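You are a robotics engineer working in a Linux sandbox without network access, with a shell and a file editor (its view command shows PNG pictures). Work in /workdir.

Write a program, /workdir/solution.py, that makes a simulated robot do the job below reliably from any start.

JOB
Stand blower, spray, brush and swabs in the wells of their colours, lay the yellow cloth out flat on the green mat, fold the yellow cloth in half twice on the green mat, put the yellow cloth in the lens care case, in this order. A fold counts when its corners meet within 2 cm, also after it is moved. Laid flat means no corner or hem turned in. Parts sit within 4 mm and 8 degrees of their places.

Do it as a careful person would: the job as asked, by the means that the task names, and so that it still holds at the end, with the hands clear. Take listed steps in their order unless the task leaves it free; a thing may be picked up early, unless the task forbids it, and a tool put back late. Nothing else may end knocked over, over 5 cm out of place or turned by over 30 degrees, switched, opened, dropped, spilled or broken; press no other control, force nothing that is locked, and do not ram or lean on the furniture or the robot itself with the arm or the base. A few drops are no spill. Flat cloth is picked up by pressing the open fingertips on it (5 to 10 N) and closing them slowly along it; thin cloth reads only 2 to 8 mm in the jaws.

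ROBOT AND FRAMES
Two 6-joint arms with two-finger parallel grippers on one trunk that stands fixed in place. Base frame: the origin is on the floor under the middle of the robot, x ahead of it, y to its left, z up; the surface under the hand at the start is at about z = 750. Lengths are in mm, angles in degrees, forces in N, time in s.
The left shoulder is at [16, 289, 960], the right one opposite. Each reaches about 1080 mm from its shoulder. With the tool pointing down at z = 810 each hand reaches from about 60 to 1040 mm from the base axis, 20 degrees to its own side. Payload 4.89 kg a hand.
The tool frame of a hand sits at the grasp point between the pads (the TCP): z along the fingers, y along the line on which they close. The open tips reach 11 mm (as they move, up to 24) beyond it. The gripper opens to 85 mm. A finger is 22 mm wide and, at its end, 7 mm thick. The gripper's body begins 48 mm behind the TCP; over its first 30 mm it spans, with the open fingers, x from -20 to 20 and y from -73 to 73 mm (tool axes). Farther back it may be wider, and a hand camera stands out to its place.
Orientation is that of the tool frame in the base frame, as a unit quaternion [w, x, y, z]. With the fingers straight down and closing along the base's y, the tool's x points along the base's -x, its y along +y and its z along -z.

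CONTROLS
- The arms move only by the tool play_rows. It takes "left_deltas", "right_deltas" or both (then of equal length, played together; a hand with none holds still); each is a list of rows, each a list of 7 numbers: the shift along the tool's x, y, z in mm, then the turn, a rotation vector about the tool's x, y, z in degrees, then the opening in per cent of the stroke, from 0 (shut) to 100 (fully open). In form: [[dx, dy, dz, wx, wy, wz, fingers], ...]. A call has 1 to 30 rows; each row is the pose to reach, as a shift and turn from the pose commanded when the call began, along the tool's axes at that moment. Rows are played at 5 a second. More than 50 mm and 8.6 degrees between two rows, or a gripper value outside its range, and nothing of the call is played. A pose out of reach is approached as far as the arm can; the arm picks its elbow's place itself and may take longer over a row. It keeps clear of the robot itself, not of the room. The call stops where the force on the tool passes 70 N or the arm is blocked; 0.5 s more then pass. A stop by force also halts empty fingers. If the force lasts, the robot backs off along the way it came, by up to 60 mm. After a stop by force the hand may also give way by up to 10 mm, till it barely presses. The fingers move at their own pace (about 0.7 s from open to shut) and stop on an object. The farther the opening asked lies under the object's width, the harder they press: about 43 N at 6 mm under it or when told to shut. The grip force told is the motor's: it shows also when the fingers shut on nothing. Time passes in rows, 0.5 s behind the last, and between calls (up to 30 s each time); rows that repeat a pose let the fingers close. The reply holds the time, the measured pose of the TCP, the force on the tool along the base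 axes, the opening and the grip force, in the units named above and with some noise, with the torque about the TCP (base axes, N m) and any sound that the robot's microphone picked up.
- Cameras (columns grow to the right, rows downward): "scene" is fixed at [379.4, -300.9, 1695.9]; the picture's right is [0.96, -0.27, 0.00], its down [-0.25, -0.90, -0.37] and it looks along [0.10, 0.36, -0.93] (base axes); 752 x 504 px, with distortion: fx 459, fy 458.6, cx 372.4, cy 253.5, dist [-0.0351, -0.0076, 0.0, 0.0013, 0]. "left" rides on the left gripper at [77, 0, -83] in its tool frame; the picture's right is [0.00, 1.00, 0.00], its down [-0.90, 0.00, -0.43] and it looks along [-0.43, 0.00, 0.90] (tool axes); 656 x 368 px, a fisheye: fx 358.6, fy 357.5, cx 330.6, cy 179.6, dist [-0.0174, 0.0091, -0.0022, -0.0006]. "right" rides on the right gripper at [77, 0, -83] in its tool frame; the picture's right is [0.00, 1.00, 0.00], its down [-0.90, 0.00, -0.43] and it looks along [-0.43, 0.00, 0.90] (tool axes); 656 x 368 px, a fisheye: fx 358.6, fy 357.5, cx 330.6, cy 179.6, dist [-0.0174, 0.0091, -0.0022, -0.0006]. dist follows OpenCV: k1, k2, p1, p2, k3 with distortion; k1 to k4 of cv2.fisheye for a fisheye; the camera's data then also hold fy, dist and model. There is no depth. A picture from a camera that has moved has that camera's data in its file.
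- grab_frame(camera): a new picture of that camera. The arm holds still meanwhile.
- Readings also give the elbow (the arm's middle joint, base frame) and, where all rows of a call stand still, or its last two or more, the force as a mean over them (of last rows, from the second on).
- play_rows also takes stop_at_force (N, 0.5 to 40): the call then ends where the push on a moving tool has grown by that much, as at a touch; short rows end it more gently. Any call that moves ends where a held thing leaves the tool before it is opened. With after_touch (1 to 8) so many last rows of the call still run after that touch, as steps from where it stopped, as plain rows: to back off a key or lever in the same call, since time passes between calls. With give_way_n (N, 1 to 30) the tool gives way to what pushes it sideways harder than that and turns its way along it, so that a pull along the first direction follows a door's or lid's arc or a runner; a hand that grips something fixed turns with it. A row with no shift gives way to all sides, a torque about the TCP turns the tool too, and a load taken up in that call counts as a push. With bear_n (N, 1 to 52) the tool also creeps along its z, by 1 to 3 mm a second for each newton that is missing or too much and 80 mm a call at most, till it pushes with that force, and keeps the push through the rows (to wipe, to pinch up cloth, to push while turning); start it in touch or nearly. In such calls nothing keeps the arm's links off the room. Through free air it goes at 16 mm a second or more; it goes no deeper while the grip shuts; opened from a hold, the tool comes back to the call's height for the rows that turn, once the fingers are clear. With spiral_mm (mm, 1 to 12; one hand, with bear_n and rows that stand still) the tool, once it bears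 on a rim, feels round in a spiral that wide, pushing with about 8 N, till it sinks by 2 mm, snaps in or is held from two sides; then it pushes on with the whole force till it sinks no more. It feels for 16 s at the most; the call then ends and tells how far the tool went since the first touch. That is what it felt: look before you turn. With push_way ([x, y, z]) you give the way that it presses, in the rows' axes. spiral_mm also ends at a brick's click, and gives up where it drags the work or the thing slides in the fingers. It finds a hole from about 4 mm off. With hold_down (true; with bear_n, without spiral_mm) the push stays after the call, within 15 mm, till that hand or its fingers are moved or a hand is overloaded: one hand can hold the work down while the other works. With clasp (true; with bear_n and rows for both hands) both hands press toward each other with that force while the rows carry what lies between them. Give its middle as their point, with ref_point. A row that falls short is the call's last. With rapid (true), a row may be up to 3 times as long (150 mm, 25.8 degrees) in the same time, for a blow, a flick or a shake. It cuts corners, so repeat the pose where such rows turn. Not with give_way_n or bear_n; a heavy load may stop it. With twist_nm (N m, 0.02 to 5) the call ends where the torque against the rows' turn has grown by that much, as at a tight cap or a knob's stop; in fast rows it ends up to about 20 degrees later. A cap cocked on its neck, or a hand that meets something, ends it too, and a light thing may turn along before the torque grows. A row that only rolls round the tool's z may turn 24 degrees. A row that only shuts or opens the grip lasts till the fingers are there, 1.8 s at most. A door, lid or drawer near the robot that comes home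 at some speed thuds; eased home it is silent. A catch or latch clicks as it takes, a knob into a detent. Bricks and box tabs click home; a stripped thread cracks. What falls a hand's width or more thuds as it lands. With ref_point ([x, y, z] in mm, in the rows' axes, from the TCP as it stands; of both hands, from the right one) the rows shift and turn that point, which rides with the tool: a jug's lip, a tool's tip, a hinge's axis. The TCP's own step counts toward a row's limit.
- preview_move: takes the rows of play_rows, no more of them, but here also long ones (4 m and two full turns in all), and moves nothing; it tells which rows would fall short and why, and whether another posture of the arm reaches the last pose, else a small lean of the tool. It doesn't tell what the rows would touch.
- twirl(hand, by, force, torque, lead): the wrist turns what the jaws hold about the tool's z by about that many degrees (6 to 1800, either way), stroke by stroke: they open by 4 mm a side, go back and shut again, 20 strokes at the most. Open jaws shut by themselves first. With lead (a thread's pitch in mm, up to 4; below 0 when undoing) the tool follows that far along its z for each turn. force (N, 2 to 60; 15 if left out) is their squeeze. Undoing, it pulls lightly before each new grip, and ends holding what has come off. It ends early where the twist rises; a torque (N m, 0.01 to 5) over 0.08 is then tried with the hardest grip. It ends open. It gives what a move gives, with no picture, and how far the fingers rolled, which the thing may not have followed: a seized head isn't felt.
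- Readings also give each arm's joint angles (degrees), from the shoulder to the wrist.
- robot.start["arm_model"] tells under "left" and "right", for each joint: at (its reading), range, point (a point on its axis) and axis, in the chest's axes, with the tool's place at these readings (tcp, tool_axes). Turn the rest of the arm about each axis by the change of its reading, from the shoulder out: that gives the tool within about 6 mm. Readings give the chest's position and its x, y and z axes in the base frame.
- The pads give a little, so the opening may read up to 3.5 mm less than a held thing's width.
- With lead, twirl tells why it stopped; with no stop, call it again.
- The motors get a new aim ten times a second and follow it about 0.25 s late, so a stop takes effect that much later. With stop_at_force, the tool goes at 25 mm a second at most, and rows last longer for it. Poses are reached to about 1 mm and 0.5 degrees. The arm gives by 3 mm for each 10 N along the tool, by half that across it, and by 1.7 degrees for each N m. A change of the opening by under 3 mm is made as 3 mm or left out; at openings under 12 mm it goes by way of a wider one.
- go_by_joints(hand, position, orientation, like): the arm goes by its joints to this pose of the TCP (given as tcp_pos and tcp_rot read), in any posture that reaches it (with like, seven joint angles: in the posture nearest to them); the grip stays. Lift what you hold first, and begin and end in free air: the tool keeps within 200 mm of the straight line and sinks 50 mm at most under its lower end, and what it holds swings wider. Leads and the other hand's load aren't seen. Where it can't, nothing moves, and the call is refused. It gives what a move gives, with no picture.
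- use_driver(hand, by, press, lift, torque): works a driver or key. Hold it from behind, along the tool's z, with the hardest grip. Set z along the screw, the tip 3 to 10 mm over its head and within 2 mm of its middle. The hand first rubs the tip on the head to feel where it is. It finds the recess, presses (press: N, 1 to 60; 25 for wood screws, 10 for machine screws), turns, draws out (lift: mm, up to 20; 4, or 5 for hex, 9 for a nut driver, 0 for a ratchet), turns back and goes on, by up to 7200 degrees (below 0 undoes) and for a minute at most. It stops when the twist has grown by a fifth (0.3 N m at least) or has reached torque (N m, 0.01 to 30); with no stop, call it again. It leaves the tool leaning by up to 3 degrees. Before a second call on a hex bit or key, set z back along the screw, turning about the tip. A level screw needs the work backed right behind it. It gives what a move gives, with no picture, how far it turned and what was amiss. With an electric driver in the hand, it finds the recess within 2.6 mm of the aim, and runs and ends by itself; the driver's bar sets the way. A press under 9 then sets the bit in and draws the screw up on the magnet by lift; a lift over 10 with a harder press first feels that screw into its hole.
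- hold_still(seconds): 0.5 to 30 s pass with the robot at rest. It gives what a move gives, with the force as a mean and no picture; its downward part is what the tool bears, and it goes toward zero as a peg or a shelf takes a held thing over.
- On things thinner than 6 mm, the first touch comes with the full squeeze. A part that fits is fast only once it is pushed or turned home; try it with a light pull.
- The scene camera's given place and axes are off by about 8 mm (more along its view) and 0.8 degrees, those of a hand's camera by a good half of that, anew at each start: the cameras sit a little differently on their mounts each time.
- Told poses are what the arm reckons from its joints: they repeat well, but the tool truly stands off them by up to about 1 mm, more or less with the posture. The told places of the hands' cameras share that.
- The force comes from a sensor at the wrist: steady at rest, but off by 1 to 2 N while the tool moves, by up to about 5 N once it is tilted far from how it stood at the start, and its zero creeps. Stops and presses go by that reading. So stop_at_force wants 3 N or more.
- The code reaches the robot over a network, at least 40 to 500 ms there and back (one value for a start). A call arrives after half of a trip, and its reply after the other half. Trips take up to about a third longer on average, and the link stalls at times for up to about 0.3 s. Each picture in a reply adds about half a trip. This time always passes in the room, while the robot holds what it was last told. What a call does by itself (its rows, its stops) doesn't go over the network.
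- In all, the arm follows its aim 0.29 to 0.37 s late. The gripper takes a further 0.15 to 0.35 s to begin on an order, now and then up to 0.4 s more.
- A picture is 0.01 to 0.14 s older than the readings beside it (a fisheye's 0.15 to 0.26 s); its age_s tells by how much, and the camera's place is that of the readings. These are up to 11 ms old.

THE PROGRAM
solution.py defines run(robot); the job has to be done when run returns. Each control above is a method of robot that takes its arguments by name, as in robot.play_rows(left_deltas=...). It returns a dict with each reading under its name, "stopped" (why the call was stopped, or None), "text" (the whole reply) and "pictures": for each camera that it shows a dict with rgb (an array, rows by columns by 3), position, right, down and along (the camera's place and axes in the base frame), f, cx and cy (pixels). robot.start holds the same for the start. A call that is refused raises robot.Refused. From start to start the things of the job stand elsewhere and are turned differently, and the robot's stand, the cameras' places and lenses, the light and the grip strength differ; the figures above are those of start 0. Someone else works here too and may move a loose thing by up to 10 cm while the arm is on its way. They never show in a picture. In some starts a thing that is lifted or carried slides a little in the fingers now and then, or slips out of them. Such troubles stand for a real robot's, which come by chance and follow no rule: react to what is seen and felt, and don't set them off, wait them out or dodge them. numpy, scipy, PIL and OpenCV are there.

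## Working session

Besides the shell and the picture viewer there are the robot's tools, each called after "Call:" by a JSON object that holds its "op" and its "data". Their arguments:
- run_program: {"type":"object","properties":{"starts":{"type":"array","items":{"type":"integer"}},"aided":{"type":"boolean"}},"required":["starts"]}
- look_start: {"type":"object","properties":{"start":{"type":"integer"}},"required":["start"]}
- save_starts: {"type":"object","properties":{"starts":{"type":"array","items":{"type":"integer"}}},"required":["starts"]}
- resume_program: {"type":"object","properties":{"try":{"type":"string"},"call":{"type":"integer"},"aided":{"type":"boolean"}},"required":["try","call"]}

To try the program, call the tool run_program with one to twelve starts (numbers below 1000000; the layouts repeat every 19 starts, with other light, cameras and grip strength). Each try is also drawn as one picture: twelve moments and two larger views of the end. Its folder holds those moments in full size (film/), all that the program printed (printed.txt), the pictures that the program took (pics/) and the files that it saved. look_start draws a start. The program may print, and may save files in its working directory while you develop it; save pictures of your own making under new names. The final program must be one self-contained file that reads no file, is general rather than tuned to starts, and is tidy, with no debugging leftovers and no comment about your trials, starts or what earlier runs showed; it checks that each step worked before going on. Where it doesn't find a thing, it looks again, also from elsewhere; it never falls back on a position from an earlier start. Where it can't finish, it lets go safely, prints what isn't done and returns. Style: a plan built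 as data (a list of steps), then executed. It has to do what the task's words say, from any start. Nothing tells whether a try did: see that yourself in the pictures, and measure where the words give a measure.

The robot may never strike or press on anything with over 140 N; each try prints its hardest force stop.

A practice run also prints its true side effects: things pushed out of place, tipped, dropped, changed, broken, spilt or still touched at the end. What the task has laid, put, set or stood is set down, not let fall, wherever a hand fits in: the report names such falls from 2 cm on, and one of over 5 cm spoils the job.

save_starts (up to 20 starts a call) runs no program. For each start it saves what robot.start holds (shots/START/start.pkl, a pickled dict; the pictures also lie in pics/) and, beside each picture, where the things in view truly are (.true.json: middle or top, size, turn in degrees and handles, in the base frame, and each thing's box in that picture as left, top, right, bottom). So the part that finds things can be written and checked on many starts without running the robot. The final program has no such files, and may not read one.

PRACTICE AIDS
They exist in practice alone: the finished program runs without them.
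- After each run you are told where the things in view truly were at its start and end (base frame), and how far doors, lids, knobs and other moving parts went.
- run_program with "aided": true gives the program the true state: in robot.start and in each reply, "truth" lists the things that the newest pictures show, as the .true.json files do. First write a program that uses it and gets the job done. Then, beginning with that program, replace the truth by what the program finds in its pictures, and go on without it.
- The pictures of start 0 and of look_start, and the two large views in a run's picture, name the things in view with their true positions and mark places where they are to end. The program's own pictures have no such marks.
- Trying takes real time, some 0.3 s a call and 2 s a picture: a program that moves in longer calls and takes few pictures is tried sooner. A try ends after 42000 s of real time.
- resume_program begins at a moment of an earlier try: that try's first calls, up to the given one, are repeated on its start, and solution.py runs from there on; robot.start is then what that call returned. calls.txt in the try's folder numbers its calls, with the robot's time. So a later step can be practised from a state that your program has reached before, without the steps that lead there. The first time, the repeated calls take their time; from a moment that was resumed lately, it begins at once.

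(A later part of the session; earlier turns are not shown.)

```bash
cd /workdir; sed -n 1,330p dev/src/40_items.py
```

```text
# ---------------------------------------------------------------- the work place

CLEAR_Z = 905.0     # a hand's grasp point at this height passes over everything on the table


class Bench:
    """The robot and what is known of the things before it."""

    def __init__(self, robot):
        self.rig = Rig(robot)
        self.mat = None
        self.case = None
        self.case_home = None
        self.loose = {}     # item name -> where it stands on the table
        self.stood = []     # the items in their wells
        self.heap = np.zeros((0, 2))
        self.cloth = None
        self.busy = None    # the hand that carries an item

    def on_mat(self, x, y):
        return self.mat.middle + turned([x, y], self.mat.angle)

    def idle_gap(self, hand):
        return self.rig.aim[hand].gap if hand == self.busy else OPEN

    def rest_pose(self, hand):
        return Pose(np.array([340.0, OUTWARD[hand] * 520, 1030.0]), 0.0, self.idle_gap(hand))

    def park(self, *hands):
        rig = self.rig
        away = [hand for hand in hands if norm(rig.aim[hand].pos - self.rest_pose(hand).pos) > 10]
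        if away:
            rig.move({hand: rig.over(hand, self.rest_pose(hand), CLEAR_Z) for hand in away})

    def within_reach(self, hand, pose):
        """A pose, drawn toward the shoulder as far as needed."""
        for _ in range(40):
            if self.rig.reaches(hand, pose):
                break
            pose = pose._replace(pos=pose.pos + at(unit(heading(self.rig.shoulder[hand] - pose.pos)), 0) * 10)
        return pose

    def look(self, hand, pose):
        pose = pose._replace(gap=self.idle_gap(hand))
        self.rig.go(hand, *self.rig.over(hand, pose, CLEAR_Z), hold=2)
        return self.rig.view(hand)

    def look_at(self, hand, xy, height, yaw=0.0):
        """A view with a place in the middle of the part of the picture that the fingers leave free."""
        return self.look(hand, self.within_reach(hand, camera_over(xy, height, yaw, 0.3 * (height - TABLE_Z))))

    def overview(self):
        """Views of the whole work place, from the scene camera and from both hands."""
        rig = self.rig
        self.park(*HANDS)
        views = [rig.view('scene')]
        for hand in HANDS:
            views.append(self.look_at(hand, self.on_mat(0, OUTWARD[hand] * 280), 1150))
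        return views


def survey(bench):
    """Finds the mat, measures how the cameras sit, then finds the case, the items and the cloth."""
    rig = bench.rig
    start_views = [View(picture) for picture in rig.robot.start['pictures'].values()]
    bench.park(*HANDS)
    shots = [('scene', rig.picture('scene'))]
    ahead = np.array([600.0, 0.0])
    mat = find_mat([View(shots[0][1])], ahead, 500) or find_mat(start_views, ahead, 500)
    for hand in HANDS:
        if mat is None:
            mat = find_mat([bench.look_at(hand, ahead + [0, OUTWARD[hand] * 100], 1250)], ahead, 500)
            bench.park(hand)
    if mat is None:
        raise Trouble('the green mat is not in sight')
    bench.mat = mat
    for yaw, height, back in ((80, 1010, 90), (0, 1100, 130), (-80, 1050, 110)):
        rig.move({hand: [camera_over(bench.on_mat(-40, OUTWARD[hand] * 240), height, OUTWARD[hand] * yaw, back)]
                  for hand in HANDS}, hold=2)
        shots += [(hand, rig.picture(hand)) for hand in HANDS]
    rig.mounts, misses = fit_mounts(shots, mat.middle)
    note('mounts', rig.mounts, len(misses), np.median(misses))
    views = [View(picture, rig.mounts[name]) for name, picture in shots]
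    bench.mat = find_mat(views, mat.middle, 300) or mat
    bench.case = find_case(views[:1] + views[1::2], bench.on_mat(0, 250), 300)
    if bench.case is None:
        locate_case(bench, 'left')
    take_stock(bench, views[:1] + views[2::2], bench.on_mat(0, -280), 300)


def take_stock(bench, views, near, half):
    """Notes where the loose items and the cloth are."""
    for item in ITEMS:
        if item not in bench.stood:
            place = find_item(views, item, near, half, exclude=lambda xy: in_case(bench, xy))
            if place is not None:
                bench.loose[item.name] = place
    plan = Plan(views[0], near, half, TABLE_Z + 15, 10.0)
    bench.heap = plan.xy[largest_patch(is_colour(plan.rgb, 'yellow'))]


def in_case(bench, xy):
    return box_distance(xy, bench.case.middle, CASE_SIZE, bench.case.angle) < 8


def locate_case(bench, hand, view=None):
    """Finds the case again: in a given view, then from above, then from everywhere."""
    near = bench.case.middle if bench.case else bench.on_mat(0, 250)
    case = view and find_case([view], near, 130)
    case = case or find_case([bench.look_at(hand, near, 1100)], near, 200)
    case = case or find_case(bench.overview(), bench.on_mat(0, 200), 450)
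    if not case:
        raise Trouble('the lens care case is not in sight')
    bench.case = case
    return case


# ---------------------------------------------------------------- standing the items

def obstacles(bench, but=None):
    """Places, radii and top heights of what stands about."""
    things = [(bench.loose[i.name], i.width / 2, TABLE_Z + item_height(i))
              for i in ITEMS if i.name in bench.loose and i is not but]
    things += [(on_case(bench.case, i.well), i.width / 2, CASE_FLOOR_Z + item_height(i)) for i in bench.stood]
    return things


def hand_clearance(bench, xy, yaw, but=None):
    """The room between a low hand (fingers, knuckles and camera) and the things that stand about."""
    room = [min(box_distance(place, xy, (34, 136), yaw), box_distance(place, xy - unit(yaw) * 70, (50, 40), yaw) + 25) - radius
            for place, radius, _ in obstacles(bench, but)]
    return min(room, default=100.0)


def grasp_yaw(bench, hand, item, place, liked):
    def merit(yaw):
        tips = place + np.outer([-1, 1], unit(yaw + 90)) * (item.width / 2 + 16)
        cloth = min(norm(bench.heap[:, None] - tips).min(initial=30.0), 30)
        return min(hand_clearance(bench, place, yaw, item), 25) + 0.4 * cloth - 0.02 * abs(yaw - liked)
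    return max(bench.rig.bearing(hand, place) + np.arange(-140, 141, 10), key=merit)


def carry_path(bench, item, start, goal):
    """Poses that take an item from one pose to another, as low as the things on the way allow."""
    count = int(max(norm(goal.pos[:2] - start.pos[:2]) / 15, 1)) + 1
    poses = [between(start, goal, share) for share in np.linspace(0, 1, count + 1)]
    xy = np.array([pose.pos[:2] for pose in poses])
    foot = np.full(len(xy), MAT_Z + 12)
    foot[box_distance(xy, bench.case.middle, CASE_SIZE, bench.case.angle) < 45] = CASE_TOP_Z + 14
    if len(bench.heap):
        foot[norm(xy[:, None] - bench.heap).min(axis=1) < item.width / 2 + 12] = TABLE_Z + 70
    for place, radius, top in obstacles(bench, item):
        for k, pose in enumerate(poses):
            if norm(xy[k] - place) < radius + item.width / 2 + 8 or \
                    box_distance(place, xy[k], (30, item.width + 24), pose.yaw) < radius + 4:
                foot[k] = max(foot[k], top + 10)
            elif box_distance(place, xy[k], (40, 140), pose.yaw) < radius + 6:
                foot[k] = max(foot[k], top - item.grip_height - 5)
    foot = ndimage.maximum_filter1d(foot, 3)
    foot = np.max(foot - 15 * np.abs(np.arange(len(xy))[:, None] - np.arange(len(xy))), axis=1)
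    lifted = [pose._replace(pos=at(pose.pos, z + item.grip_height)) for pose, z in zip(poses, foot)]
    bends = [k for k in range(len(xy)) if k in (0, len(xy) - 1) or abs(foot[k - 1] - 2 * foot[k] + foot[k + 1]) > 1]
    return [lifted[k] for k in bends] + [goal]


def holds(rig, hand, item):
    return -4.5 < rig.width(hand) - item.width < 7


def backed(pose, length):
    """A pose drawn back along its fingers."""
    return pose._replace(pos=pose.pos - rotation(pose).apply([0, 0, length]))


def seize(bench, hand, item, grip):
    """Goes on to a grip and shuts the fingers on an item; False if they meet something or miss it."""
    rig = bench.rig
    if not rig.go(hand, grip, step=5, stop_at_force=5):
        rig.go(hand, grip._replace(gap=item.width + 6), grip._replace(gap=item.width - 7), hold=1)
        if holds(rig, hand, item):
            bench.loose.pop(item.name, None)
            bench.busy = hand
            return True
    rig.go(hand, rig.changed(hand, gap=grip.gap), backed(grip, 70))
    return False


def let_go(bench, hand, item):
    """Opens the fingers round an item and draws them clear of it."""
    rig, bench.busy = bench.rig, None
    loose = rig.changed(hand, gap=min(item.width + 24, 60))
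    rig.go(hand, loose, hold=2)
    rig.go(hand, backed(loose, item_height(item) - item.grip_height + 35), step=15)


def put_down(bench, hand, item):
    """Lowers the held item till it touches, and lets go."""
    bench.rig.go(hand, bench.rig.changed(hand, -30), step=3, stop_at_force=4)
    let_go(bench, hand, item)


def set_down(bench, hand, item):
    """Stands the held item on a free place of the mat."""
    rig, place = bench.rig, free_spot(bench, item)
    above = rig.changed(hand, pos=at(place, MAT_Z + item.grip_height + 12))
    rig.go(hand, *carry_path(bench, item, rig.aim[hand], above), step=30)
    put_down(bench, hand, item)
    bench.loose[item.name] = place


def room_at(bench, item, xy):
    """How far a place is from the other things."""
    return min(*[norm(xy - place) - radius for place, radius, _ in obstacles(bench, item)],
               box_distance(xy, bench.case.middle, CASE_SIZE, bench.case.angle) + 20,
               norm(bench.heap - xy).min(initial=200.0) + 20)


def mat_places(bench):
    return [bench.on_mat(x - 10, y - 20) for x, y in grid((80, 20), (100, 20))]


def free_spot(bench, item):
    """A place on the mat, clear of other things, that both hands reach."""
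    places = [xy for xy in mat_places(bench) if all(bench.rig.reaches(h, Pose(at(xy, CLEAR_Z), 0.0, OPEN), 25) for h in HANDS)]
    return max(places, key=lambda xy: min(room_at(bench, item, xy), 95) - 0.05 * norm(xy - bench.on_mat(-40, -60)))


def nearest_hand(bench, xy):
    return min(HANDS, key=lambda hand: norm(xy - bench.rig.shoulder[hand][:2]))


def tug_cloth_off(bench, hand, item):
    """Draws the cloth a little away from an item that it touches."""
    rig, place = bench.rig, bench.loose[item.name]
    view = bench.look(hand, camera_over(place, 1030, rig.yaws(hand, place, heading(bench.heap.mean(axis=0) - place), 360)[0], 12))
    plan = Plan(view, place, 150, TABLE_Z + 25, 2.0)
    yellow = ndimage.binary_opening(is_colour(plan.rgb, 'yellow'), np.ones((3, 3)))
    note('cloth gap', norm(plan.xy[yellow] - place).min(initial=99.0) - item.width / 2)
    if norm(plan.xy[yellow] - place).min(initial=99.0) > item.width / 2 + 8:
        return
    inner = plan.xy[ndimage.binary_erosion(yellow, iterations=7)]
    for xy in sorted(inner, key=lambda xy: abs(norm(xy - place) - 55))[:400:10]:
        end = xy + unit(heading(bench.heap.mean(axis=0) - place)) * 45
        for yaw in rig.yaws(hand, xy, heading(place - xy), 45):
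            if all(hand_clearance(bench, p, yaw) > 12 and rig.reaches(hand, Pose(at(p, CLEAR_Z), yaw, 0.0)) for p in (xy, end)):
                if pinch(rig, {hand: Pose(at(xy, CLEAR_Z), yaw, 40.0)}):
                    rig.go(hand, rig.changed(hand, pos=at(end, rig.aim[hand].pos[2] + 10)), step=8)
                    release(rig, [hand], 44)
                return


def pick_item(bench, hand, item, liked_yaw):
    """Takes an upright item from the table; False if it is not standing where it was last seen, or is missed."""
    rig = bench.rig
    gap = item.width + 24
    if norm(bench.heap - bench.loose[item.name]).min(initial=99.0) < item.width / 2 + 25:
        tug_cloth_off(bench, hand, item)
    place, height = bench.loose[item.name], CLEAR_Z
    for _ in range(5):
        yaw = grasp_yaw(bench, hand, item, place, liked_yaw) if height == CLEAR_Z else rig.aim[hand].yaw
        pose = Pose(at(place, height), yaw, gap)
        if not rig.reaches(hand, pose):
            return False
        rig.go(hand, *(rig.over(hand, pose, CLEAR_Z) if height == CLEAR_Z else [pose]), hold=2)
        view = rig.view(hand)
        seen = find_item([view], item, place, 130, exclude=lambda xy: in_case(bench, xy))
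        if seen is None or norm(seen - place) < 15 and not stands_at(view, item, at(seen, TABLE_Z), bench.case, 15):
            del bench.loose[item.name]
            return False
        shift, place = norm(seen - place), seen
        bench.loose[item.name] = place
        if height < CLEAR_Z and shift < 4:
            rig.go(hand, pose._replace(pos=at(place, height)))
            return seize(bench, hand, item, rig.changed(hand, pos=at(place, TABLE_Z + item.grip_height)))
        height = CLEAR_Z if shift > 15 else TABLE_Z + item_height(item) + tip_reach(gap) + 8
    return False


def well_poses(bench, hand, item):
    """Where the hand holds an item to look at its well, and where the item then stands in it."""
    well = on_case(bench.case, item.well)
    for yaw in (*bench.rig.yaws(hand, well, bench.case.angle + 180, 360), *bench.rig.yaws(hand, well, bench.case.angle, 360)):
        across = unit(bench.case.angle + 90)
        looking = Pose(at(well - 45 * across, CASE_TOP_Z + 18 + item.grip_height), yaw, item.width - 7)
        seated = looking._replace(pos=at(well, CASE_FLOOR_Z + item.grip_height))
        if all(bench.rig.reaches(hand, p._replace(pos=at(p.pos, CLEAR_Z + 20))) for p in (looking, seated)):
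            return looking, seated
    return None


def lower_into(rig, hand, mouth):
    """Lowers an item from 9 mm over its well, feeling round the rim if it catches; True once it is in."""
    def depth():
        return mouth.pos[2] - 9 - rig.pos(hand)[2]

    rig.go(hand, mouth._replace(pos=at(mouth.pos, rig.aim[hand].pos[2])), mouth, step=15, hold=1)
    rig.go(hand, mouth._replace(pos=mouth.pos - [0, 0, 38]), step=3, stop_at_force=5)
    caught = depth()
    note('depth', caught)
    if caught > 11:
        return True
    rig.go(hand, rig.aim[hand], hold=2, bear_n=9, spiral_mm=5)
    note('spiral', depth(), rig.pos(hand) - mouth.pos)
    return depth() > min(caught + 9, 11)


def put_in_well(bench, hand, item):
    """Stands the held item in its well; False if it had to be put down elsewhere."""
    rig = bench.rig
    empty = [i for i in ITEMS if i not in bench.stood]
    for _ in range(3):
        poses = well_poses(bench, hand, item)
        if poses is None:
            break
        looking, seated = poses
        rig.go(hand, *carry_path(bench, item, rig.aim[hand], looking), step=35, hold=2)
        view = rig.view(hand)
        slide = slid_by(view, item, rig.pos(hand) - item.grip_height * UP, bench.case)
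        if slide is None:
            rig.go(hand, rig.changed(hand, 45), step=15)
            rig.go(hand, rig.changed(hand, pos=at(free_spot(bench, item), rig.aim[hand].pos[2])), step=25)
            rig.go(hand, rig.changed(hand, -100), step=5, stop_at_force=4)
            let_go(bench, hand, item)
            return False
        case = find_well(view, bench.case, item, empty)
        if case is None:
            rig.go(hand, rig.changed(hand, 170), hold=2)
            locate_case(bench, hand, rig.view(hand))
```

```bash
cd /workdir; sed -n 330,600p dev/src/40_items.py; cat dev/src/90_main.py dev/devhooks.py dev/e17.py
```

```text
            locate_case(bench, hand, rig.view(hand))
            continue
        bench.case = case
        height = WELL_TOP_Z + 9 + item.grip_height + max(slide - 2, 0)
        if lower_into(rig, hand, seated._replace(pos=at(on_case(case, item.well), height))):
            let_go(bench, hand, item)
            return True
        rig.go(hand, rig.changed(hand, 30), step=15)
    set_down(bench, hand, item)
    return False


def stands_in_well(bench, hand, item):
    """Looks at a well from its side, and from another side if that shows something amiss."""
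    rig = bench.rig
    for side in (-1, 1):
        well = on_case(bench.case, item.well)
        pose = camera_over(well + unit(bench.case.angle + 90) * side * 120, 1010,
                           rig.yaws(hand, well, bench.case.angle)[0], 50)
        view = bench.look(hand, bench.within_reach(hand, pose))
        case = locate_case(bench, hand, view)
        if stands_at(view, item, at(on_case(case, item.well), CASE_FLOOR_Z), case, 6.5):
            return True
    return False


def stand_item(bench, item):
    rig = bench.rig
    for _ in range(8):
        try:
            if item.name not in bench.loose and not set_upright(bench, item):
                continue
            above = Pose(at(bench.loose[item.name], CLEAR_Z), 0.0, OPEN)
            takers = [hand for hand in HANDS[::-1] if rig.reaches(hand, above, 20)]
            if not takers:
                raise Trouble(f'the {item.name} is out of reach')
            hand = next((h for h in takers if well_poses(bench, h, item)), takers[0])
            bench.park(other(hand))
            poses = well_poses(bench, hand, item)
            if (pick_item(bench, hand, item, poses[0].yaw if poses else rig.aim[hand].yaw)
                    and put_in_well(bench, hand, item) and stands_in_well(bench, hand, item)):
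                bench.stood.append(item)
                return
        except (Slipped, Blocked) as mishap:
            note('MISHAP', mishap)
            bench.loose.pop(item.name, None)
            clear_hands(bench)
    raise Trouble(f'the {item.name} does not stand in its well')


def check_items(bench):
    """Stands again what no longer stands properly in its well."""
    bench.park('right')
    row = on_case(bench.case, (0, -60))
    view = bench.look('left', bench.within_reach('left', camera_over(row, 1080, bench.rig.yaws('left', row, bench.case.angle)[0], 80)))
    case = locate_case(bench, 'left', view)
    for item in ITEMS:
        if not stands_at(view, item, at(on_case(case, item.well), CASE_FLOOR_Z), case, 6.5):
            bench.park('right')
            if not stands_in_well(bench, 'left', item):
                bench.stood.remove(item)
                stand_item(bench, item)


def clear_hands(bench):
    """After a mishap: opens the hands where they are and draws them back, up and apart."""
    rig, bench.busy = bench.rig, None
    for hand in HANDS:
        rig.sync(hand)
        for move in (lambda: rig.changed(hand, gap=min(rig.width(hand) + 30, OPEN)), lambda: backed(rig.aim[hand], 40),
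                     lambda: rig.changed(hand, pos=rig.aim[hand].pos + [0, OUTWARD[hand] * 25, 60])):
            with contextlib.suppress(Slipped, Blocked):
                rig.go(hand, move(), step=20, hold=1)


# ---------------------------------------------------------------- fallen items

def sight_item(bench, item, near=None):
    """How an item lies or stands, from two close views of each patch of its colour in turn."""
    if near is None:
        views = bench.overview()
        bench.case = find_case(views, bench.case.middle, 130) or bench.case
        places = paint_places(views, item, bench.case, bench.mat.middle)
    for place in [near] if near is not None else places[:5]:
        hand = nearest_hand(bench, place)
        if bench.rig.reaches(hand, Pose(at(place, CLEAR_Z), 0.0, OPEN)):
            bench.park(other(hand))
            sight = fit_item([bench.look_at(hand, place + [0, side], 1000) for side in (-75, 75)], item, place, bench.case)
            if sight:
                return sight
    return None if near is None else sight_item(bench, item)


def grip_on(bench, item, sight, yaw, lean):
    """The pose that has the fingertips round an item's body, leaning toward its foot and clear of the ground."""
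    pose = Pose(None, yaw, item.width + 20, -unit(heading(sight.axis)) * lean)
    way = rotation(pose).apply([0, 0, 1])
    tips = sight.foot + sight.axis * (item.grip_height - 23) + way * 5 * norm(np.cross(way, sight.axis))
    lowest = (CASE_FLOOR_Z + 2 if in_case(bench, tips[:2]) else MAT_Z) + 2 + 11 * unit(lean)[1]
    return pose._replace(pos=tips - way * (max(lowest - tips[2], 0) / -way[2] + 23))


def erecting(bench, hand, item, sight):
    """The grip on a lying item, the pose in which it then stands on the same spot, and the room for both; or None."""
    xy, way, tilt = (sight.foot + 30 * sight.axis)[:2], heading(sight.axis), tilt_of(sight.axis)
    for yaw in bench.rig.yaws(hand, xy, way, 360):
        grip = grip_on(bench, item, sight, yaw, min(tilt - 35, 55))
        stand = grip._replace(lean=grip.lean + unit(way) * tilt)
        foot = (rotation(stand) * rotation(grip).inv()).apply(sight.foot - grip.pos)
        stand = stand._replace(pos=at(xy, MAT_Z + 12) - foot, gap=item.width - 7)
        if all(bench.rig.reaches(hand, pose._replace(pos=at(pose.pos, z)), 25) for pose in (grip, stand) for z in (780, CLEAR_Z)):
            swept = xy + np.outer(np.linspace(-150, 120, 10), unit(way))
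            beyond = box_distance(swept, bench.on_mat(-100, 0), MAT_SIZE + [200, 60], bench.mat.angle).max()
            return grip, stand, min(*(room_at(bench, item, p) - 75 for p in swept), -beyond)
    return None


def fetch(bench, item, sight):
    """Lays a lying item where there is room to stand it up; tells the place."""
    rig, way = bench.rig, heading(sight.axis)
    options = []
    for hand, xy, goal in itertools.product(HANDS, mat_places(bench)[::3], range(-135, 136, 45)):
        plan = erecting(bench, hand, item, Sight(at(xy - 30 * unit(goal), MAT_Z + item.width / 2), at(unit(goal), 0)))
        for yaw in rig.yaws(hand, sight.foot, way) if plan else []:
            grip = grip_on(bench, item, sight, yaw, 0)
            laid = Pose(at(xy, grip.pos[2] + 8), yaw + wrap(goal - way), item.width - 7)
            if all(rig.reaches(hand, pose._replace(pos=at(pose.pos, CLEAR_Z))) for pose in (grip, laid)):
                options.append((min(plan[2], 25) + min(hand_clearance(bench, grip.pos[:2], yaw, item), 10)
                                - 0.03 * abs(laid.yaw - yaw) - 0.02 * norm(laid.pos - grip.pos), hand, grip, laid))
    if not options:
        raise Trouble(f'the {item.name} lies out of reach')
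    _, hand, grip, laid = max(options, key=lambda option: option[0])
    bench.park(other(hand))
    rig.go(hand, *rig.over(hand, backed(grip, 45), CLEAR_Z))
    if not seize(bench, hand, item, grip):
        return None
    way_there = np.linspace(grip.pos[:2], laid.pos[:2], 12)
    crowded = any(norm(way_there - place).min() < radius + 85 for place, radius, _ in obstacles(bench, item))
    rig.go(hand, *rig.over(hand, laid, CLEAR_Z if crowded else grip.pos[2] + 42), step=25)
    rig.go(hand, rig.changed(hand, -45), step=3, stop_at_force=4)
    let_go(bench, hand, item)
    return laid.pos[:2]


def set_upright(bench, item):
    """Finds an item that is lost, has fallen or sits askew, and stands it on the mat; False if that fails."""
    rig, near = bench.rig, None
    for fetched in range(3):
        sight = sight_item(bench, item, near)
        if sight is None:
            return False
        xy, tilt = sight.foot[:2], tilt_of(sight.axis)
        note('SIGHT', sight, tilt)
        if tilt < 12 and not in_case(bench, xy):
            bench.loose[item.name] = xy
            return True
        if tilt < 50:
            hand = nearest_hand(bench, xy)
            bench.park(other(hand))
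            grip = grip_on(bench, item, sight, grasp_yaw(bench, hand, item, xy, rig.yaws(hand, xy, bench.case.angle)[0]), tilt)
            rig.go(hand, *rig.over(hand, backed(grip, 65), CLEAR_Z))
            if not seize(bench, hand, item, grip):
                return False
            rig.go(hand, backed(rig.aim[hand], 30), backed(rig.aim[hand], 40)._replace(lean=(0.0, 0.0)), step=10)
            set_down(bench, hand, item)
            return True
        plans = [(hand, *plan) for hand in HANDS if (plan := erecting(bench, hand, item, sight))]
        hand, grip, stand, room = max(plans, key=lambda plan: plan[3], default=(None, None, None, -np.inf))
        if room > -25 * fetched:
            bench.park(other(hand))
            rig.go(hand, *rig.over(hand, backed(grip, 45), CLEAR_Z))
            if not seize(bench, hand, item, grip):
                return False
            rig.go(hand, rig.changed(hand, 22), stand._replace(pos=stand.pos + 8 * UP), stand, step=15)
            put_down(bench, hand, item)
            bench.loose[item.name] = (sight.foot + 30 * sight.axis)[:2]
            return True
        near = fetch(bench, item, sight)
    return False


# ---------------------------------------------------------------- making room on the mat

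WORK_SIZE = MAT_SIZE + [40, -10]


def free_table(views, case, near):
    """A map of how far each place is from anything that lies on the table, the case apart."""
    plans = [Plan(view, near, 420, TABLE_Z, 3.0) for view in views]
    bare = np.any([(is_colour(p.rgb, 'wood') | is_colour(p.rgb, 'green')) & p.seen for p in plans], axis=0)
    bare |= box_distance(plans[0].xy, case.middle, CASE_SIZE, case.angle) < 18
    return plans[0], ndimage.distance_transform_edt(~ndimage.binary_opening(~bare, np.ones((4, 4)))) * 3.0


def slide_case(bench, goal):
    """Takes the case by a wall of its tray and slides it to a place."""
    rig, hand = bench.rig, 'left'
    bench.park(other(hand))
    for attempt in range(5):
        case = locate_case(bench, hand)
        miss, turn = norm(goal.middle - case.middle), wrap(goal.angle - case.angle)
        if miss < 12 + 4 * attempt and abs(turn) < 6 + 3 * attempt:
            return
        grips = []
        for local, along in (((0, -136), 0), ((-98.5, -45), 90), ((98.5, -45), 90)):
            xy = on_case(case, local)
            for yaw in rig.yaws(hand, xy, case.angle + along):
                pose = Pose(at(xy, CASE_TOP_Z + 6), yaw, 24.0)
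                end = Pose(at(on_case(goal, local), CASE_TOP_Z + 10), yaw + turn, 0.0)
                if all(rig.reaches(hand, p._replace(pos=at(p.pos, CLEAR_Z))) for p in (pose, end)):
                    grips.append((min(hand_clearance(bench, xy, yaw), 50) - 0.3 * xy[1] - 0.05 * abs(yaw), pose, end))
        if not grips or attempt == 4:
            break
        _, pose, end = max(grips, key=lambda grip: grip[0])
        with contextlib.suppress(Slipped, Blocked):
            rig.go(hand, *rig.over(hand, backed(pose, 26), CLEAR_Z))
            if not rig.go(hand, pose, step=5, stop_at_force=6):
                rig.go(hand, pose._replace(gap=0.0), hold=1)
                if rig.width(hand) > 0.4:
                    rig.go(hand, rig.changed(hand, 4), hold=2)
                    rig.go(hand, between(rig.aim[hand], end, 0.03), between(rig.aim[hand], end, 0.97), end, step=8)
                    rig.go(hand, rig.changed(hand, -4), step=2)
        rig.go(hand, rig.changed(hand, gap=24.0))
        rig.go(hand, rig.changed(hand, 40))
    raise Trouble('the case could not be slid')


def make_room(bench):
    """Slides the case off the part of the mat that the cloth needs."""
    bench.park('right')
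    view = bench.look_at('left', bench.case.middle + [30, 60], 1150)
    case = locate_case(bench, 'left', view)
    rim = np.concatenate([on_case(case, np.linspace(a, b, 25)) for a, b in CASE_WALLS[:4]])

    def overlap(shift):
        return max(-box_distance(rim + shift, bench.mat.middle, WORK_SIZE, bench.mat.angle).min(), 0)

    if overlap(np.zeros(2)) < 15:
        return
    views = [view, bench.look_at('left', case.middle + [60, 140], 1120, -70), bench.rig.view('scene')]
    plan, room = free_table(views, case, case.middle + [0, 60])
    front = turned(rim - bench.mat.middle, -bench.mat.angle)[:, 0].min() + MAT_SIZE[0] / 2
    over_table = rim[turned(rim - bench.mat.middle, -bench.mat.angle)[:, 0] > 50 - MAT_SIZE[0] / 2]

    def cost(shift):
        tight = max(15 - min(plan.read(room, over_table + shift * [1, share]).min() for share in (0.5, 1)), 0)
        return norm(shift) + 6 * overlap(shift) + 30 * tight + 30 * max(min(front, 0) - front - shift[0], 0)

    shift = min(grid((60, 10), (110, 5)) + [-20, 110], key=cost)
    note('shift', shift, cost(shift))
    bench.case_home = bench.case_home or case
    slide_case(bench, Spot(case.middle + shift, case.angle))


def case_back(bench):
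    if bench.case_home is not None:
        slide_case(bench, bench.case_home)
        bench.case_home = None


# ---------------------------------------------------------------- the plan

# again: the step to go back to when this one finds the cloth out of shape.
Step = namedtuple('Step', 'name action again', defaults=[None])
MAKE_ROOM = 'make room on the mat'
PLAN = [
    Step('look over the table', survey),
    *[Step(f'stand the {item.name} in its well', functools.partial(stand_item, item=item)) for item in ITEMS],
    Step(MAKE_ROOM, make_room),
    Step('check the items before the cloth', check_items),
    Step('lay the cloth out flat', lay_flat, MAKE_ROOM),
    Step('fold the cloth in half', fold_once, MAKE_ROOM),
    Step('fold the cloth in half again', fold_again, MAKE_ROOM),
    Step('put the cloth in the case', pack, MAKE_ROOM),
    Step('put the case back in its place', case_back),
    Step('check the items', check_items),
    Step('check the cloth', check_packed, MAKE_ROOM),
]
SETBACKS = 4


def execute(bench, plan):
    """Does the steps in their order and tells the names of those that are not done."""
    names = [step.name for step in plan]
    index, setbacks = 0, 0
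    while index < len(plan):
        step = plan[index]
        try:
            step.action(bench)
            note('DONE', step.name); save_state(bench, str(index))
            index += 1
        except (Spoiled, Slipped, Blocked) as mishap:
            note('SETBACK', step.name, repr(mishap), traceback.format_exc()[-400:])
            if not isinstance(mishap, Spoiled):
                give_up_hold(bench)
            setbacks += 1
            if setbacks > SETBACKS:
                break
            index = names.index(step.again or step.name)
        except (Trouble, bench.rig.robot.Refused) as trouble:
            print(f'Cannot {step.name}: {trouble}')
            break
    return names[index:]


def run(robot):
    bench = Bench(robot)
    undone = execute(bench, PLAN)
    with contextlib.suppress(Trouble, Slipped, Blocked, robot.Refused):
        if undone:
            give_up_hold(bench)
            case_back(bench)
        bench.park(*HANDS)
    print('Not done: ' + '; '.join(undone) if undone else 'The job is done.')


# ---- dev hooks
import os, pickle, time, traceback
np.set_printoptions(precision=2, suppress=True, linewidth=250, legacy='1.25')
T0 = time.time()
DEV = {'calls': 0, 't': 0, 'log': None, 'truth': None}
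def note(*a):
    if DEV['log']: print(f"[{DEV['calls']} {DEV['t']:.1f}|{time.time()-T0:.0f}]", *[round(float(x), 2) if isinstance(x, (float, np.floating)) else x for x in a], file=DEV['log'], flush=True)
class Spy:
    def __init__(s, r): s.r = r; s.start = r.start; s.Refused = r.Refused; DEV['log'] = open('log.txt', 'w'); DEV['truth'] = r.start.get('truth')
    def __getattr__(s, n):
        def f(**k):
            rep = getattr(s.r, n)(**k); DEV['calls'] += 1; DEV['t'] = rep.get('time_s', DEV['t'])
            if 'truth' in rep: DEV['truth'] = rep['truth']
            return rep
        return f
_view = Rig.view
def _spyview(s, camera):
    v = _view(s, camera); note('view', camera)
    pickle.dump({'pic': dict(v.picture), 'mount': s.mounts.get(camera), 'gap': s.width(camera) if camera in HANDS else 85., 'aim': {h: tuple(s.aim[h]) for h in HANDS}, 'truth': DEV['truth']}, open(f"v{DEV['calls']:03d}_{camera}.pkl", 'wb'))
    return v
Rig.view = _spyview
def truth(name, top=False):
    for t in DEV['truth'] or []:
        if t['name'] == name and ('top' in t) == top: return t
def ct(tag=''):
    t = truth('yellow cloth')
    if t is None: return None
    oc = np.array(t['own_corners']); note('TRUE', tag, oc.astype(int).tolist(), 'open', t['lies_open'], 'top', t['top_z'], 'sides', norm(oc - np.roll(oc, -1, 0)).round().tolist()); return oc
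def save_state(b, tag):
    d = {k: v for k, v in b.__dict__.items() if k != 'rig'}
    d = {k: (('Spot', tuple(v)) if isinstance(v, Spot) else ('Cloth', tuple(v._replace(corners=[tuple(c) for c in v.corners]))) if isinstance(v, Cloth) else [i.name for i in v] if k == 'stood' else v) for k, v in d.items()}
    pickle.dump({'bench': d, 'mounts': b.rig.mounts, 'aim': {h: tuple(b.rig.aim[h]) for h in HANDS}, 'shoulder': b.rig.shoulder, 'readings': {k: v for k, v in b.rig.readings.items() if k != 'pictures'}}, open(f"state_{tag}.pkl", 'wb')); note('STATE', tag)
def load_state(robot, path):
    d = pickle.load(open(path, 'rb')); r = robot.start
    robot.start = {**d['readings'], **r}
    b = Bench(robot)
    for k, v in d['bench'].items():
        setattr(b, k, Spot(*v[1]) if isinstance(v, tuple) and v[0] == 'Spot' else Cloth(*v[1])._replace(corners=[Corner(*c) for c in v[1][1]]) if isinstance(v, tuple) and v[0] == 'Cloth' else [i for i in ITEMS if i.name in v] if k == 'stood' else v)
    b.rig.mounts = d['mounts']; b.rig.aim = {h: Pose(*d['aim'][h]) for h in HANDS}
    return b
START = int(os.getcwd().split('start')[-1].split('_')[0]) if 'start' in os.getcwd() else -1
ROUNDS = 8
def note_cloth(c):
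    oc = ct('seen')
    note('outline', 'area', c.area / CLOTH_SIDE**2, c.middle, c.size, c.angle, [(k.tip.astype(int).tolist(), int(k.angle), round(float(k.rise), 1), -1 if oc is None else int(norm(oc[:, :2] - k.tip).min())) for k in c.corners])
def spy(rig, h):
    aim = rig.aim[h]; rig.view(h); rig.aim[h] = aim
V = dict(hook=10, air=6, slant=14, over=17, lean2=45, near=0, spot=42, over2=19)
def peek(b, tag):
    b.rig.view('scene'); return ct(tag)
def gaps(oc):
    if oc is None: return None
    return [int(round(norm(oc[i] - oc[j]))) for i, j in itertools.combinations(range(4), 2)]
def inspect(b, spots, tag, level=MAT_Z):
    """spots: hand -> (xy, yaw)"""
    rig = b.rig
    for h in HANDS:
        if h not in spots: b.park(h)
    for back, height in ((110, 150), (45, 170)):
        rig.move({h: rig.over(h, camera_over(xy, level + height, yaw, back), 850) for h, (xy, yaw) in spots.items()}, hold=2)
        for h in spots: rig.view(h); note('INSPECT', tag, h, xy_list(spots[h][0]))
def xy_list(p): return [round(float(x), 1) for x in p]
def fold_p6(bench):
    rig = bench.rig
    for _ in range(6):
        strip = bench.cloth
        if not is_strip(strip): raise Spoiled
        left, right = corner_of(strip, -1, 1), corner_of(strip, -1, -1); a = heading(left - right) - 90; across, along = unit(a), unit(a + 90)
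        spot = edge_along(strip, (left + right) / 2 + across * 40, -across); note('OVER', overhang(bench, spot), a)
        if overhang(bench, spot) < V['over'] - 4: push_out(bench, spot, V['over'], bench.mat.angle, {'left': 92, 'right': -92}, 28.0)
        else:
            bench.park('right')
            if take_by_faces(bench, 'left', spot, across, a - 90, 50): break
        see_cloth(bench, bench.on_mat(-80, 0)); note('GAPS pushed', gaps(ct('pushed')), bench.cloth.size)
    else: raise Spoiled
    take_fold(rig, 'right', edge_along(strip, spot + across * 60, across), across, a + 90)
    begin = {h: rig.aim[h] for h in HANDS}; tips = {h: tip_of(begin[h]) for h in HANDS}
    def held(fwd, s, z, share=0.):
        return {'left': tips_at(Pose(None, a - 90 + 90 * share, 0.), tips['left'][:2] + across * fwd + along * s, MAT_Z + z, across * 50),
                'right': tips_at(begin['right'], tips['right'][:2] + across * fwd + along * s, MAT_Z + z, -along * V['lean2'] * share)}
    rig.move(together(held(0, 0, 40), held(45, 0, 140), held(45, -90, 140)), step=20, hold=3); spy(rig, 'left'); rig.view('scene'); ct('draped')
    rig.move(together(held(45, -80, 112), held(45, 20, 30, .7), held(45, 65, 16, 1.)), step=15, hold=1); spy(rig, 'left'); note('GAPS down', gaps(ct('down')))
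    rig.go('right', rig.changed('right', gap=30.), hold=2); p = rig.aim['right']
    rig.go('right', backed(p, 40), p._replace(pos=p.pos + at(across * 50 + along * 30, 130), lean=(0., 0.)), p._replace(pos=p.pos + at(across * 50 - along * 200, 160), lean=(0., 0.)), step=20)
    open_away(rig, 'left', across, 14., 30)
    packet = see_cloth(bench, bench.on_mat(-40, 0)); note('GAPS fold2', gaps(ct('fold2')), packet.size)
    if not is_packet(packet): raise Spoiled
def topple(b, item, where):
    rig = b.rig; rng = np.random.default_rng(START)
    xy = on_case(b.case, TRAY_MIDDLE + rng.uniform(-25, 25, 2)) if where == 'tray' else free_spot(b, item) + rng.uniform(-15, 15, 2) if where == 'mat' else on_case(b.case, (0, -200))
    if item.name not in b.loose: return
    hand = next((h for h in HANDS[::-1] if all(rig.reaches(h, Pose(at(p, CLEAR_Z), 0., OPEN), 25) for p in (xy, b.loose[item.name]))), None)
    if hand is None: return
    b.park(other(hand))
    if not pick_item(b, hand, item, 0.): return
    above = rig.changed(hand, pos=at(xy, 762 + item.grip_height + 10)); rig.go(hand, *carry_path(b, item, rig.aim[hand], above), step=30)
    lean = unit(above.yaw + 180 + rng.uniform(-25, 25)) * -38
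    rig.go(hand, above._replace(lean=lean, pos=at(xy, 758 + item.grip_height * .79 + item.width * .3)), hold=1); b.busy = None
    rig.go(hand, rig.changed(hand, gap=OPEN), hold=4); rig.go(hand, rig.changed(hand, 100, lean=(0., 0.))); note('TOPPLED', item.name, where)
def lenient(f, item=None):
    def g(b):
        try:
            if item and V.get('topple') and ITEMS[V['topple'][0]] is item:
                try: topple(b, item, V['topple'][1])
                except (Slipped, Blocked) as e: note('topple mishap', e); clear_hands(b)
            f(b)
        except Trouble as e:
            note('TROUBLE', e); print('trouble', e)
            if f is lay_flat and not is_flat(see_cloth(b, b.cloth.middle), 8): raise
    return g
TABLE = {133: dict(lean2=45, topple=(0, 'mat')), 136: dict(lean2=45, over=15, hook=18, spot=30), 137: dict(lean2=45, topple=(1, 'tray'), air=12), 151: dict(lean2=25, hook=5, over2=22),
         148: dict(lean2=None, topple=(2, 'mat'), over=15), 146: dict(lean2=25, topple=(3, 'tray'), over=20, air=0), 134: dict(p6=1, topple=(3, 'mat'), hook=18, air=0), 135: dict(p6=1, lean2=25, topple=(2, 'tray'), spot=30),
         139: dict(lean2=None, topple=(0, 'tray'), hook=18, air=12, over2=16), 141: dict(lean2=45, topple=(1, 'mat'), over=20, spot=52), 143: dict(p6=1, topple=(2, 'wall'), over=15, hook=5), 145: dict(lean2=None, topple=(1, 'wall'), air=0, spot=30)}
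def run(robot):
    global SETBACKS, ROUNDS
    b = Bench(Spy(robot)); V.update(tol=36, **TABLE[START]); note('V', V); SETBACKS = 0; ROUNDS = 9
    plan = [s._replace(action=lenient(s.action, ITEMS[k - 1] if 1 <= k <= 4 else None)) if 1 <= k <= 7 else s for k, s in enumerate(PLAN)]
    if V.get('p6'): plan[9] = plan[9]._replace(action=fold_p6)
    try: print(len(execute(b, plan)), 'left'); b.park(*HANDS)
    except Exception: note(traceback.format_exc()); print('exception')
```

```bash
cd /workdir; sed -n 1,300p dev/src/50_cloth.py
```

```text
# ---------------------------------------------------------------- handling cloth

TABLE_EDGE = MAT_SIZE[0] / 2 + 6     # from the middle of the mat


class Spoiled(Exception):
    """The cloth is out of shape and has to be laid out anew."""


def cloth_home(bench):
    return bench.on_mat(0, -8)


def search_cloth(bench):
    """Roughly where the cloth is, from views of the whole work place."""
    plans = [Plan(view, bench.mat.middle, 650, TABLE_Z + 10, 5.0) for view in bench.overview()]
    patch = largest_patch(np.any([is_colour(p.rgb, 'yellow') & p.seen for p in plans], axis=0))
    if patch.sum() < 120:
        raise Trouble('the yellow cloth is not in sight')
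    return plans[0].xy[patch].mean(axis=0)


def see_cloth(bench, near):
    """The cloth from above: with both hands' cameras where both arms reach, else with the nearer one."""
    rig = bench.rig
    for attempt, height in enumerate((1200, 1320, 1250, 1350)):
        near = search_cloth(bench) if attempt == 2 else near
        poses = {hand: camera_over(near + [0, OUTWARD[hand] * 130], height, 0.0, 0.3 * (height - TABLE_Z)) for hand in HANDS}
        if all(rig.reaches(hand, pose) for hand, pose in poses.items()) and norm(near - bench.mat.middle) < 170:
            rig.move({hand: rig.over(hand, pose, CLEAR_Z) for hand, pose in poses.items()}, hold=2)
            views = [rig.view(hand) for hand in HANDS]
        else:
            hand = HANDS[int(near[1] < 0)]
            bench.park(other(hand))
            views = [bench.look_at(hand, near, height)]
        level = CASE_FLOOR_Z if in_case(bench, near) else MAT_Z
        cloth = find_cloth(views, near, level)
        if cloth:
            bench.cloth = cloth
            note_cloth(cloth)
            return cloth
        part = find_cloth(views[:1], near, level, whole=False)
        near = part.middle if part else near
    raise Trouble('the yellow cloth cannot be seen as a whole')


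def touch_down(rig, grips, force, level=MAT_Z):
    """Presses open fingertips on the cloth."""
    def above(rise):
        return {hand: grip._replace(pos=at(grip.pos, level + tip_reach(grip.gap) + rise)) for hand, grip in grips.items()}

    height = min(CLEAR_Z, *(rig.aim[hand].pos[2] for hand in grips))
    rig.move({hand: rig.over(hand, pose, height) for hand, pose in above(45).items()})
    rig.move({hand: [pose] for hand, pose in above(7).items()}, step=20, hold=1)
    rig.move({hand: [rig.aim[hand]] for hand in grips}, hold=5, bear_n=force)


def shut_on_cloth(rig, hands, force, shut=0.0):
    """Shuts the pressing fingers slowly and lifts them a little; True if each hand has cloth."""
    try:
        rig.move({hand: [rig.changed(hand, gap=max(rig.aim[hand].gap * k / 4, shut)) for k in (3, 2, 1, 0)] for hand in hands},
                 bear_n=force)
        pressed = [rig.width(hand) for hand in hands]
        rig.move({hand: [rig.changed(hand, 14)] for hand in hands}, hold=2)
    except Slipped:
        return False
    note('PINCH', pressed, [rig.width(hand) for hand in hands])
    return all(rig.pinches(hand) for hand in hands)


def pinch(rig, grips, level=MAT_Z):
    touch_down(rig, grips, 7, level)
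    if shut_on_cloth(rig, grips, 7):
        return True
    release(rig, grips, 40, level)
    return False


def release(rig, hands, gap, level=MAT_Z, height=3):
    """Lets cloth go with the fingertips at a small height over it, and rises."""
    rig.move({hand: [rig.changed(hand, pos=at(rig.aim[hand].pos, level + 24 + height))] for hand in hands}, step=15)
    rig.move({hand: [rig.changed(hand, gap=gap)] for hand in hands}, hold=2)
    rig.move({hand: [rig.changed(hand, 25), rig.changed(hand, 70)] for hand in hands}, step=25)


def tips_at(pose, xy, z, lean=(0.0, 0.0)):
    """A pose changed so that its fingertips, leaning, are at a place."""
    pose = pose._replace(lean=np.asarray(lean, float))
    return pose._replace(pos=at(xy, z) - tip_reach(pose.gap) * rotation(pose).apply([0, 0, 1]))


def tip_of(pose):
    return pose.pos + tip_reach(pose.gap) * rotation(pose).apply([0, 0, 1])


def give_up_hold(bench):
    """After a slip or a stop: lays on the mat what a hand still holds, and clears the hands."""
    rig = bench.rig
    for hand in HANDS:
        rig.sync(hand)
    holders = [hand for hand in HANDS if rig.pinches(hand)][:1]
    with contextlib.suppress(Slipped, Blocked):
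        for hand in holders:
            free = other(hand)
            rig.go(free, rig.changed(free, gap=30.0), hold=2)
            rig.go(free, rig.changed(free, pos=rig.aim[free].pos + [0, OUTWARD[free] * 60, 30]), step=20)
            bench.park(free)
            over_mat = rig.changed(hand, pos=at(bench.on_mat(-60, 0), 1030), lean=(0.0, 0.0))
            rig.go(hand, *rig.over(hand, over_mat, 1030), over_mat._replace(pos=at(bench.on_mat(70, 0), 800)), step=30)
            release(rig, [hand], 40)
            return
    clear_hands(bench)


def together(*stations):
    """Paths for each hand from a row of poses for all of them."""
    return {hand: [station[hand] for station in stations] for hand in stations[0]}


# ---------------------------------------------------------------- laying the cloth flat

def free_grip(bench, xy, gap, *later):
    """A hand and a pose to pinch at a place, from which it also reaches some later places."""
    rig = bench.rig
    options = [(hand, Pose(at(xy, CLEAR_Z), yaw, gap)) for hand in HANDS for yaw in (0.0, 45.0, -45.0, 90.0, -90.0)]
    options = [(hand, pose) for hand, pose in options
               if all(rig.reaches(hand, pose._replace(pos=at(p, CLEAR_Z))) for p in (xy, *later))]
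    if not options:
        raise Trouble('the yellow cloth is out of reach')
    return max(options, key=lambda o: min(hand_clearance(bench, xy, o[1].yaw), 30) - 0.01 * abs(o[1].yaw)
               + 0.001 * OUTWARD[o[0]] * xy[1])


def inside_point(cloth, way, depth=22):
    """The place well inside the outline that lies farthest along a direction."""
    contour = cloth.outline.astype(np.float32)
    places = cloth.middle + grid((180, 4), (180, 4))
    depths = np.array([cv2.pointPolygonTest(contour, place, True) for place in places.tolist()])
    places = places[depths >= min(depth, depths.max())]
    return places[(places @ way).argmax()]


def tow(bench, cloth):
    """Draws the cloth by its leading end on to the middle of the mat."""
    rig = bench.rig
    shift = cloth_home(bench) - cloth.outline.mean(axis=0)
    xy = inside_point(cloth, shift)
    hand, grip = free_grip(bench, xy, 44.0, xy + shift)
    bench.park(other(hand))
    if not pinch(rig, {hand: grip}):
        return cloth.middle
    rig.go(hand, rig.changed(hand, pos=at(xy + shift * 0.1, 800)), rig.changed(hand, pos=at(xy + shift, 795)), step=20)
    release(rig, [hand], 50)
    return cloth_home(bench)


def hang_out(bench, cloth, choice):
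    """Lifts the cloth by one place so that it falls open, and trails it on to the mat."""
    rig = bench.rig
    boxed = in_case(bench, cloth.middle)
    corners = sorted(cloth.corners, key=trueness, reverse=True)
    if boxed or not corners:
        xy = inside_point(cloth, bench.case.middle - cloth.middle, 45)
    else:
        corner = corners[choice % len(corners)]
        xy = corner.tip + unit(corner.inward) * 22
    start, end = bench.on_mat(-20, -170), bench.on_mat(-20, 110)
    hand, grip = free_grip(bench, xy, 36.0, start, end)
    bench.park(other(hand))
    if not pinch(rig, {hand: grip}, CASE_FLOOR_Z if boxed else MAT_Z):
        return cloth.middle
    stations = [(xy, 1130), (start, 1130), (start, 1080), (end, 800)]
    rig.go(hand, *[rig.changed(hand, pos=at(*station)) for station in stations], step=25)
    release(rig, [hand], 42)
    return cloth_home(bench)


def trueness(corner):
    """How likely a pointed place is one of the cloth's own corners, not the end of a fold."""
    return np.exp(-((corner.angle - 85) / 45) ** 2) / (1 + max(corner.rise - 0.5, 0) / 3)


def hem_grips(bench, first, second, lay):
    """Grips on the two ends of a hem that will lead along the heading `lay`, and the turn that this takes."""
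    outward = heading(second.tip - first.tip) - 90
    turn = wrap(lay - outward)
    ends = dict(zip(HANDS, (second, first) if unit(lay)[0] > 0 else (first, second)))
    grips = {}
    for hand, corner in ends.items():
        square = outward + (135 if corner is first else -135)
        skew = np.clip(wrap(corner.inward - square), -22, 22)
        depth = 21 if corner.angle > 65 else 30
        grips[hand] = Pose(at(corner.tip + unit(corner.inward) * depth, CLEAR_Z),
                           bench.mat.angle - 90 * OUTWARD[hand] - turn + skew, 34.0)
    apart = norm(grips['left'].pos - grips['right'].pos)
    fits = abs(turn) < 115 and apart > 115 and all(bench.rig.reaches(hand, grip) for hand, grip in grips.items())
    return (grips, turn) if fits else None


def best_hem(bench, cloth, tried):
    """The grips, turn and laying direction for the two corners that most likely end one hem."""
    options = []
    for first, second in itertools.permutations(cloth.corners, 2):
        chord = second.tip - first.tip
        if norm(chord) > CLOTH_SIDE + 14:
            continue
        beyond = cloth.outline.take(first.index + np.arange((second.index - first.index) % len(cloth.outline)), axis=0, mode='wrap')
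        skews = [wrap(first.inward - heading(chord) - 45), wrap(second.inward - heading(chord) - 135)]
        merit = (trueness(first) + trueness(second) + ramp(norm(chord), 150, 240) + ramp(norm(chord), 228, 240) / 2
                 - 4 * max(area_of(beyond), 0) / cloth.area - np.abs(skews).sum() / 120
                 - sum(norm(first.tip - a) + norm(second.tip - b) < 70 for a, b in tried))
        for way, cost in ((0, 0.0), (180, -0.6 if is_spread(cloth) else 0.25)):
            lay = bench.mat.angle + way
            if found := hem_grips(bench, first, second, lay):
                options.append((merit - cost - abs(found[1]) / 600, *found, lay, (first.tip, second.tip)))
    note('hems', [(round(float(o[0]), 2), int(o[2]), int(o[3]), np.int32(o[4]).tolist()) for o in sorted(options, key=lambda o: -o[0])[:4]])
    return max(options, key=lambda option: option[0], default=None)


def spread(bench, grips, turn, lay):
    """Lifts the pinched hem, draws it taut and trails the cloth out over the mat.

    Either way one hem passes the table's front edge, which combs it out: the trailing hem on the way out, and on the
    way in the held one, which is let go beyond the edge.
    """
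    rig = bench.rig
    home, way = cloth_home(bench), unit(lay)
    begin = {hand: rig.aim[hand] for hand in HANDS}
    middle, span = (begin['left'].pos + begin['right'].pos)[:2] / 2, norm(begin['left'].pos - begin['right'].pos)
    across = bench.mat.angle + 90

    def holding(xy, z, apart, share=1.0):
        side = unit(across - turn * (1 - share)) * apart / 2
        return {hand: Pose(at(xy + OUTWARD[hand] * side, z),
                           share * (across - 90 - 90 * OUTWARD[hand]) + (1 - share) * begin[hand].yaw, 0.0) for hand in HANDS}

    hanging, slack = home - way * 60, np.clip(span - 8, 150, 195)
    rig.move(together(*[holding(middle + (hanging - middle) * k, 830 + 240 * k, span + (slack - span) * k, k)
                        for k in np.linspace(0, 1, 7)]), step=35, hold=1)
    rig.move(together(holding(hanging, 1070, 330)), step=4, stop_at_force=3)
    span = norm(rig.pos('left') - rig.pos('right')) - 3
    note('TAUT', span, rig.width('left'), rig.width('right'), 'lay', lay)
    if not all(rig.pinches(hand) for hand in HANDS):
        raise Slipped('the yellow cloth')
    if way[0] > 0:
        back, end = home - way * (MAT_SIZE[0] / 2 + 25), home + way * 83
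        stations = [(hanging, 1070), (back, 1060), (back, 830), (back + way * 40, 800), (end - way * 30, 797)]
    else:
        back, end = home - way * 160, bench.on_mat(-TABLE_EDGE - V['hook'], -8)
        while not all(rig.reaches(hand, pose) for hand, pose in holding(back, 1030, span).items()):
            back = back + way * 10
        stations = [(hanging, 1070), (back, 1030), (back + way * 15, 995), (back + way * 60, 975), (end - way * 85, 805)]
    rig.move(together(*[holding(xy, z, span) for xy, z in stations], holding(end, 788, span)), step=25)
    release(rig, HANDS, 44, height=12 if way[0] > 0 else V['air'])


def draw_in(bench, cloth):
    """Presses on the cloth by its far corners and draws it from the table's edge to the middle of the mat."""
    rig = bench.rig
    far = cloth.outline[turned(cloth.outline - cloth.middle, -cloth.angle)[:, 0] > cloth.size[0] / 2 - 25].mean(axis=0)
    grips = {hand: Pose(at(far + turned([-24, OUTWARD[hand] * 90], cloth.angle), CLEAR_Z), cloth.angle - 90 * OUTWARD[hand], 0.0)
             for hand in HANDS}
    touch_down(rig, grips, 5)
    goals = {hand: bench.on_mat(CLOTH_SIDE / 2 - 25, OUTWARD[hand] * 90 - 8) for hand in HANDS}
    rig.move({hand: [Pose(at(goals[hand], rig.aim[hand].pos[2]), bench.mat.angle - 90 * OUTWARD[hand], 0.0)] for hand in HANDS},
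             step=5, hold=1, bear_n=5)
    rig.move({hand: [rig.changed(hand, 45)] for hand in HANDS}, step=20)


def is_spread(cloth):
    tips = np.array([c.tip for c in cloth.corners if abs(c.angle - 90) < 28]).reshape(-1, 2)
    return len(tips) >= 3 and cloth.size.min() > 205 and cloth.size.max() < 270 and cloth.area > 0.8 * CLOTH_SIDE ** 2


def overhang(bench, xy):
    """How far places are beyond the table's front edge."""
    return -TABLE_EDGE - turned(xy - bench.mat.middle, -bench.mat.angle)[..., 0]


def is_on_mat(bench, cloth):
    return box_distance(cloth.outline, bench.mat.middle, MAT_SIZE, bench.mat.angle).max() < 2


def lay_flat(bench):
    near = bench.cloth.middle if bench.cloth else bench.heap.mean(axis=0) if len(bench.heap) else search_cloth(bench)
    tried, stale, widest, drawn = [], 0, 0.0, False
    for attempt in range(ROUNDS):
        cloth = see_cloth(bench, near)
        if is_flat(cloth, 0.8 * attempt) and is_on_mat(bench, cloth):
            return
        stale, widest = (0, cloth.area) if cloth.area > 1.04 * widest else (stale + 1, widest)
        near = cloth_home(bench)
        try:
            if in_case(bench, cloth.middle):
                near = hang_out(bench, cloth, attempt)
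            elif norm(cloth.outline.mean(axis=0) - near) > 110:
                near = tow(bench, cloth)
            elif not drawn and is_spread(cloth) and abs(cloth.angle - bench.mat.angle) < 20 and overhang(bench, cloth.outline).max() > -12:
```

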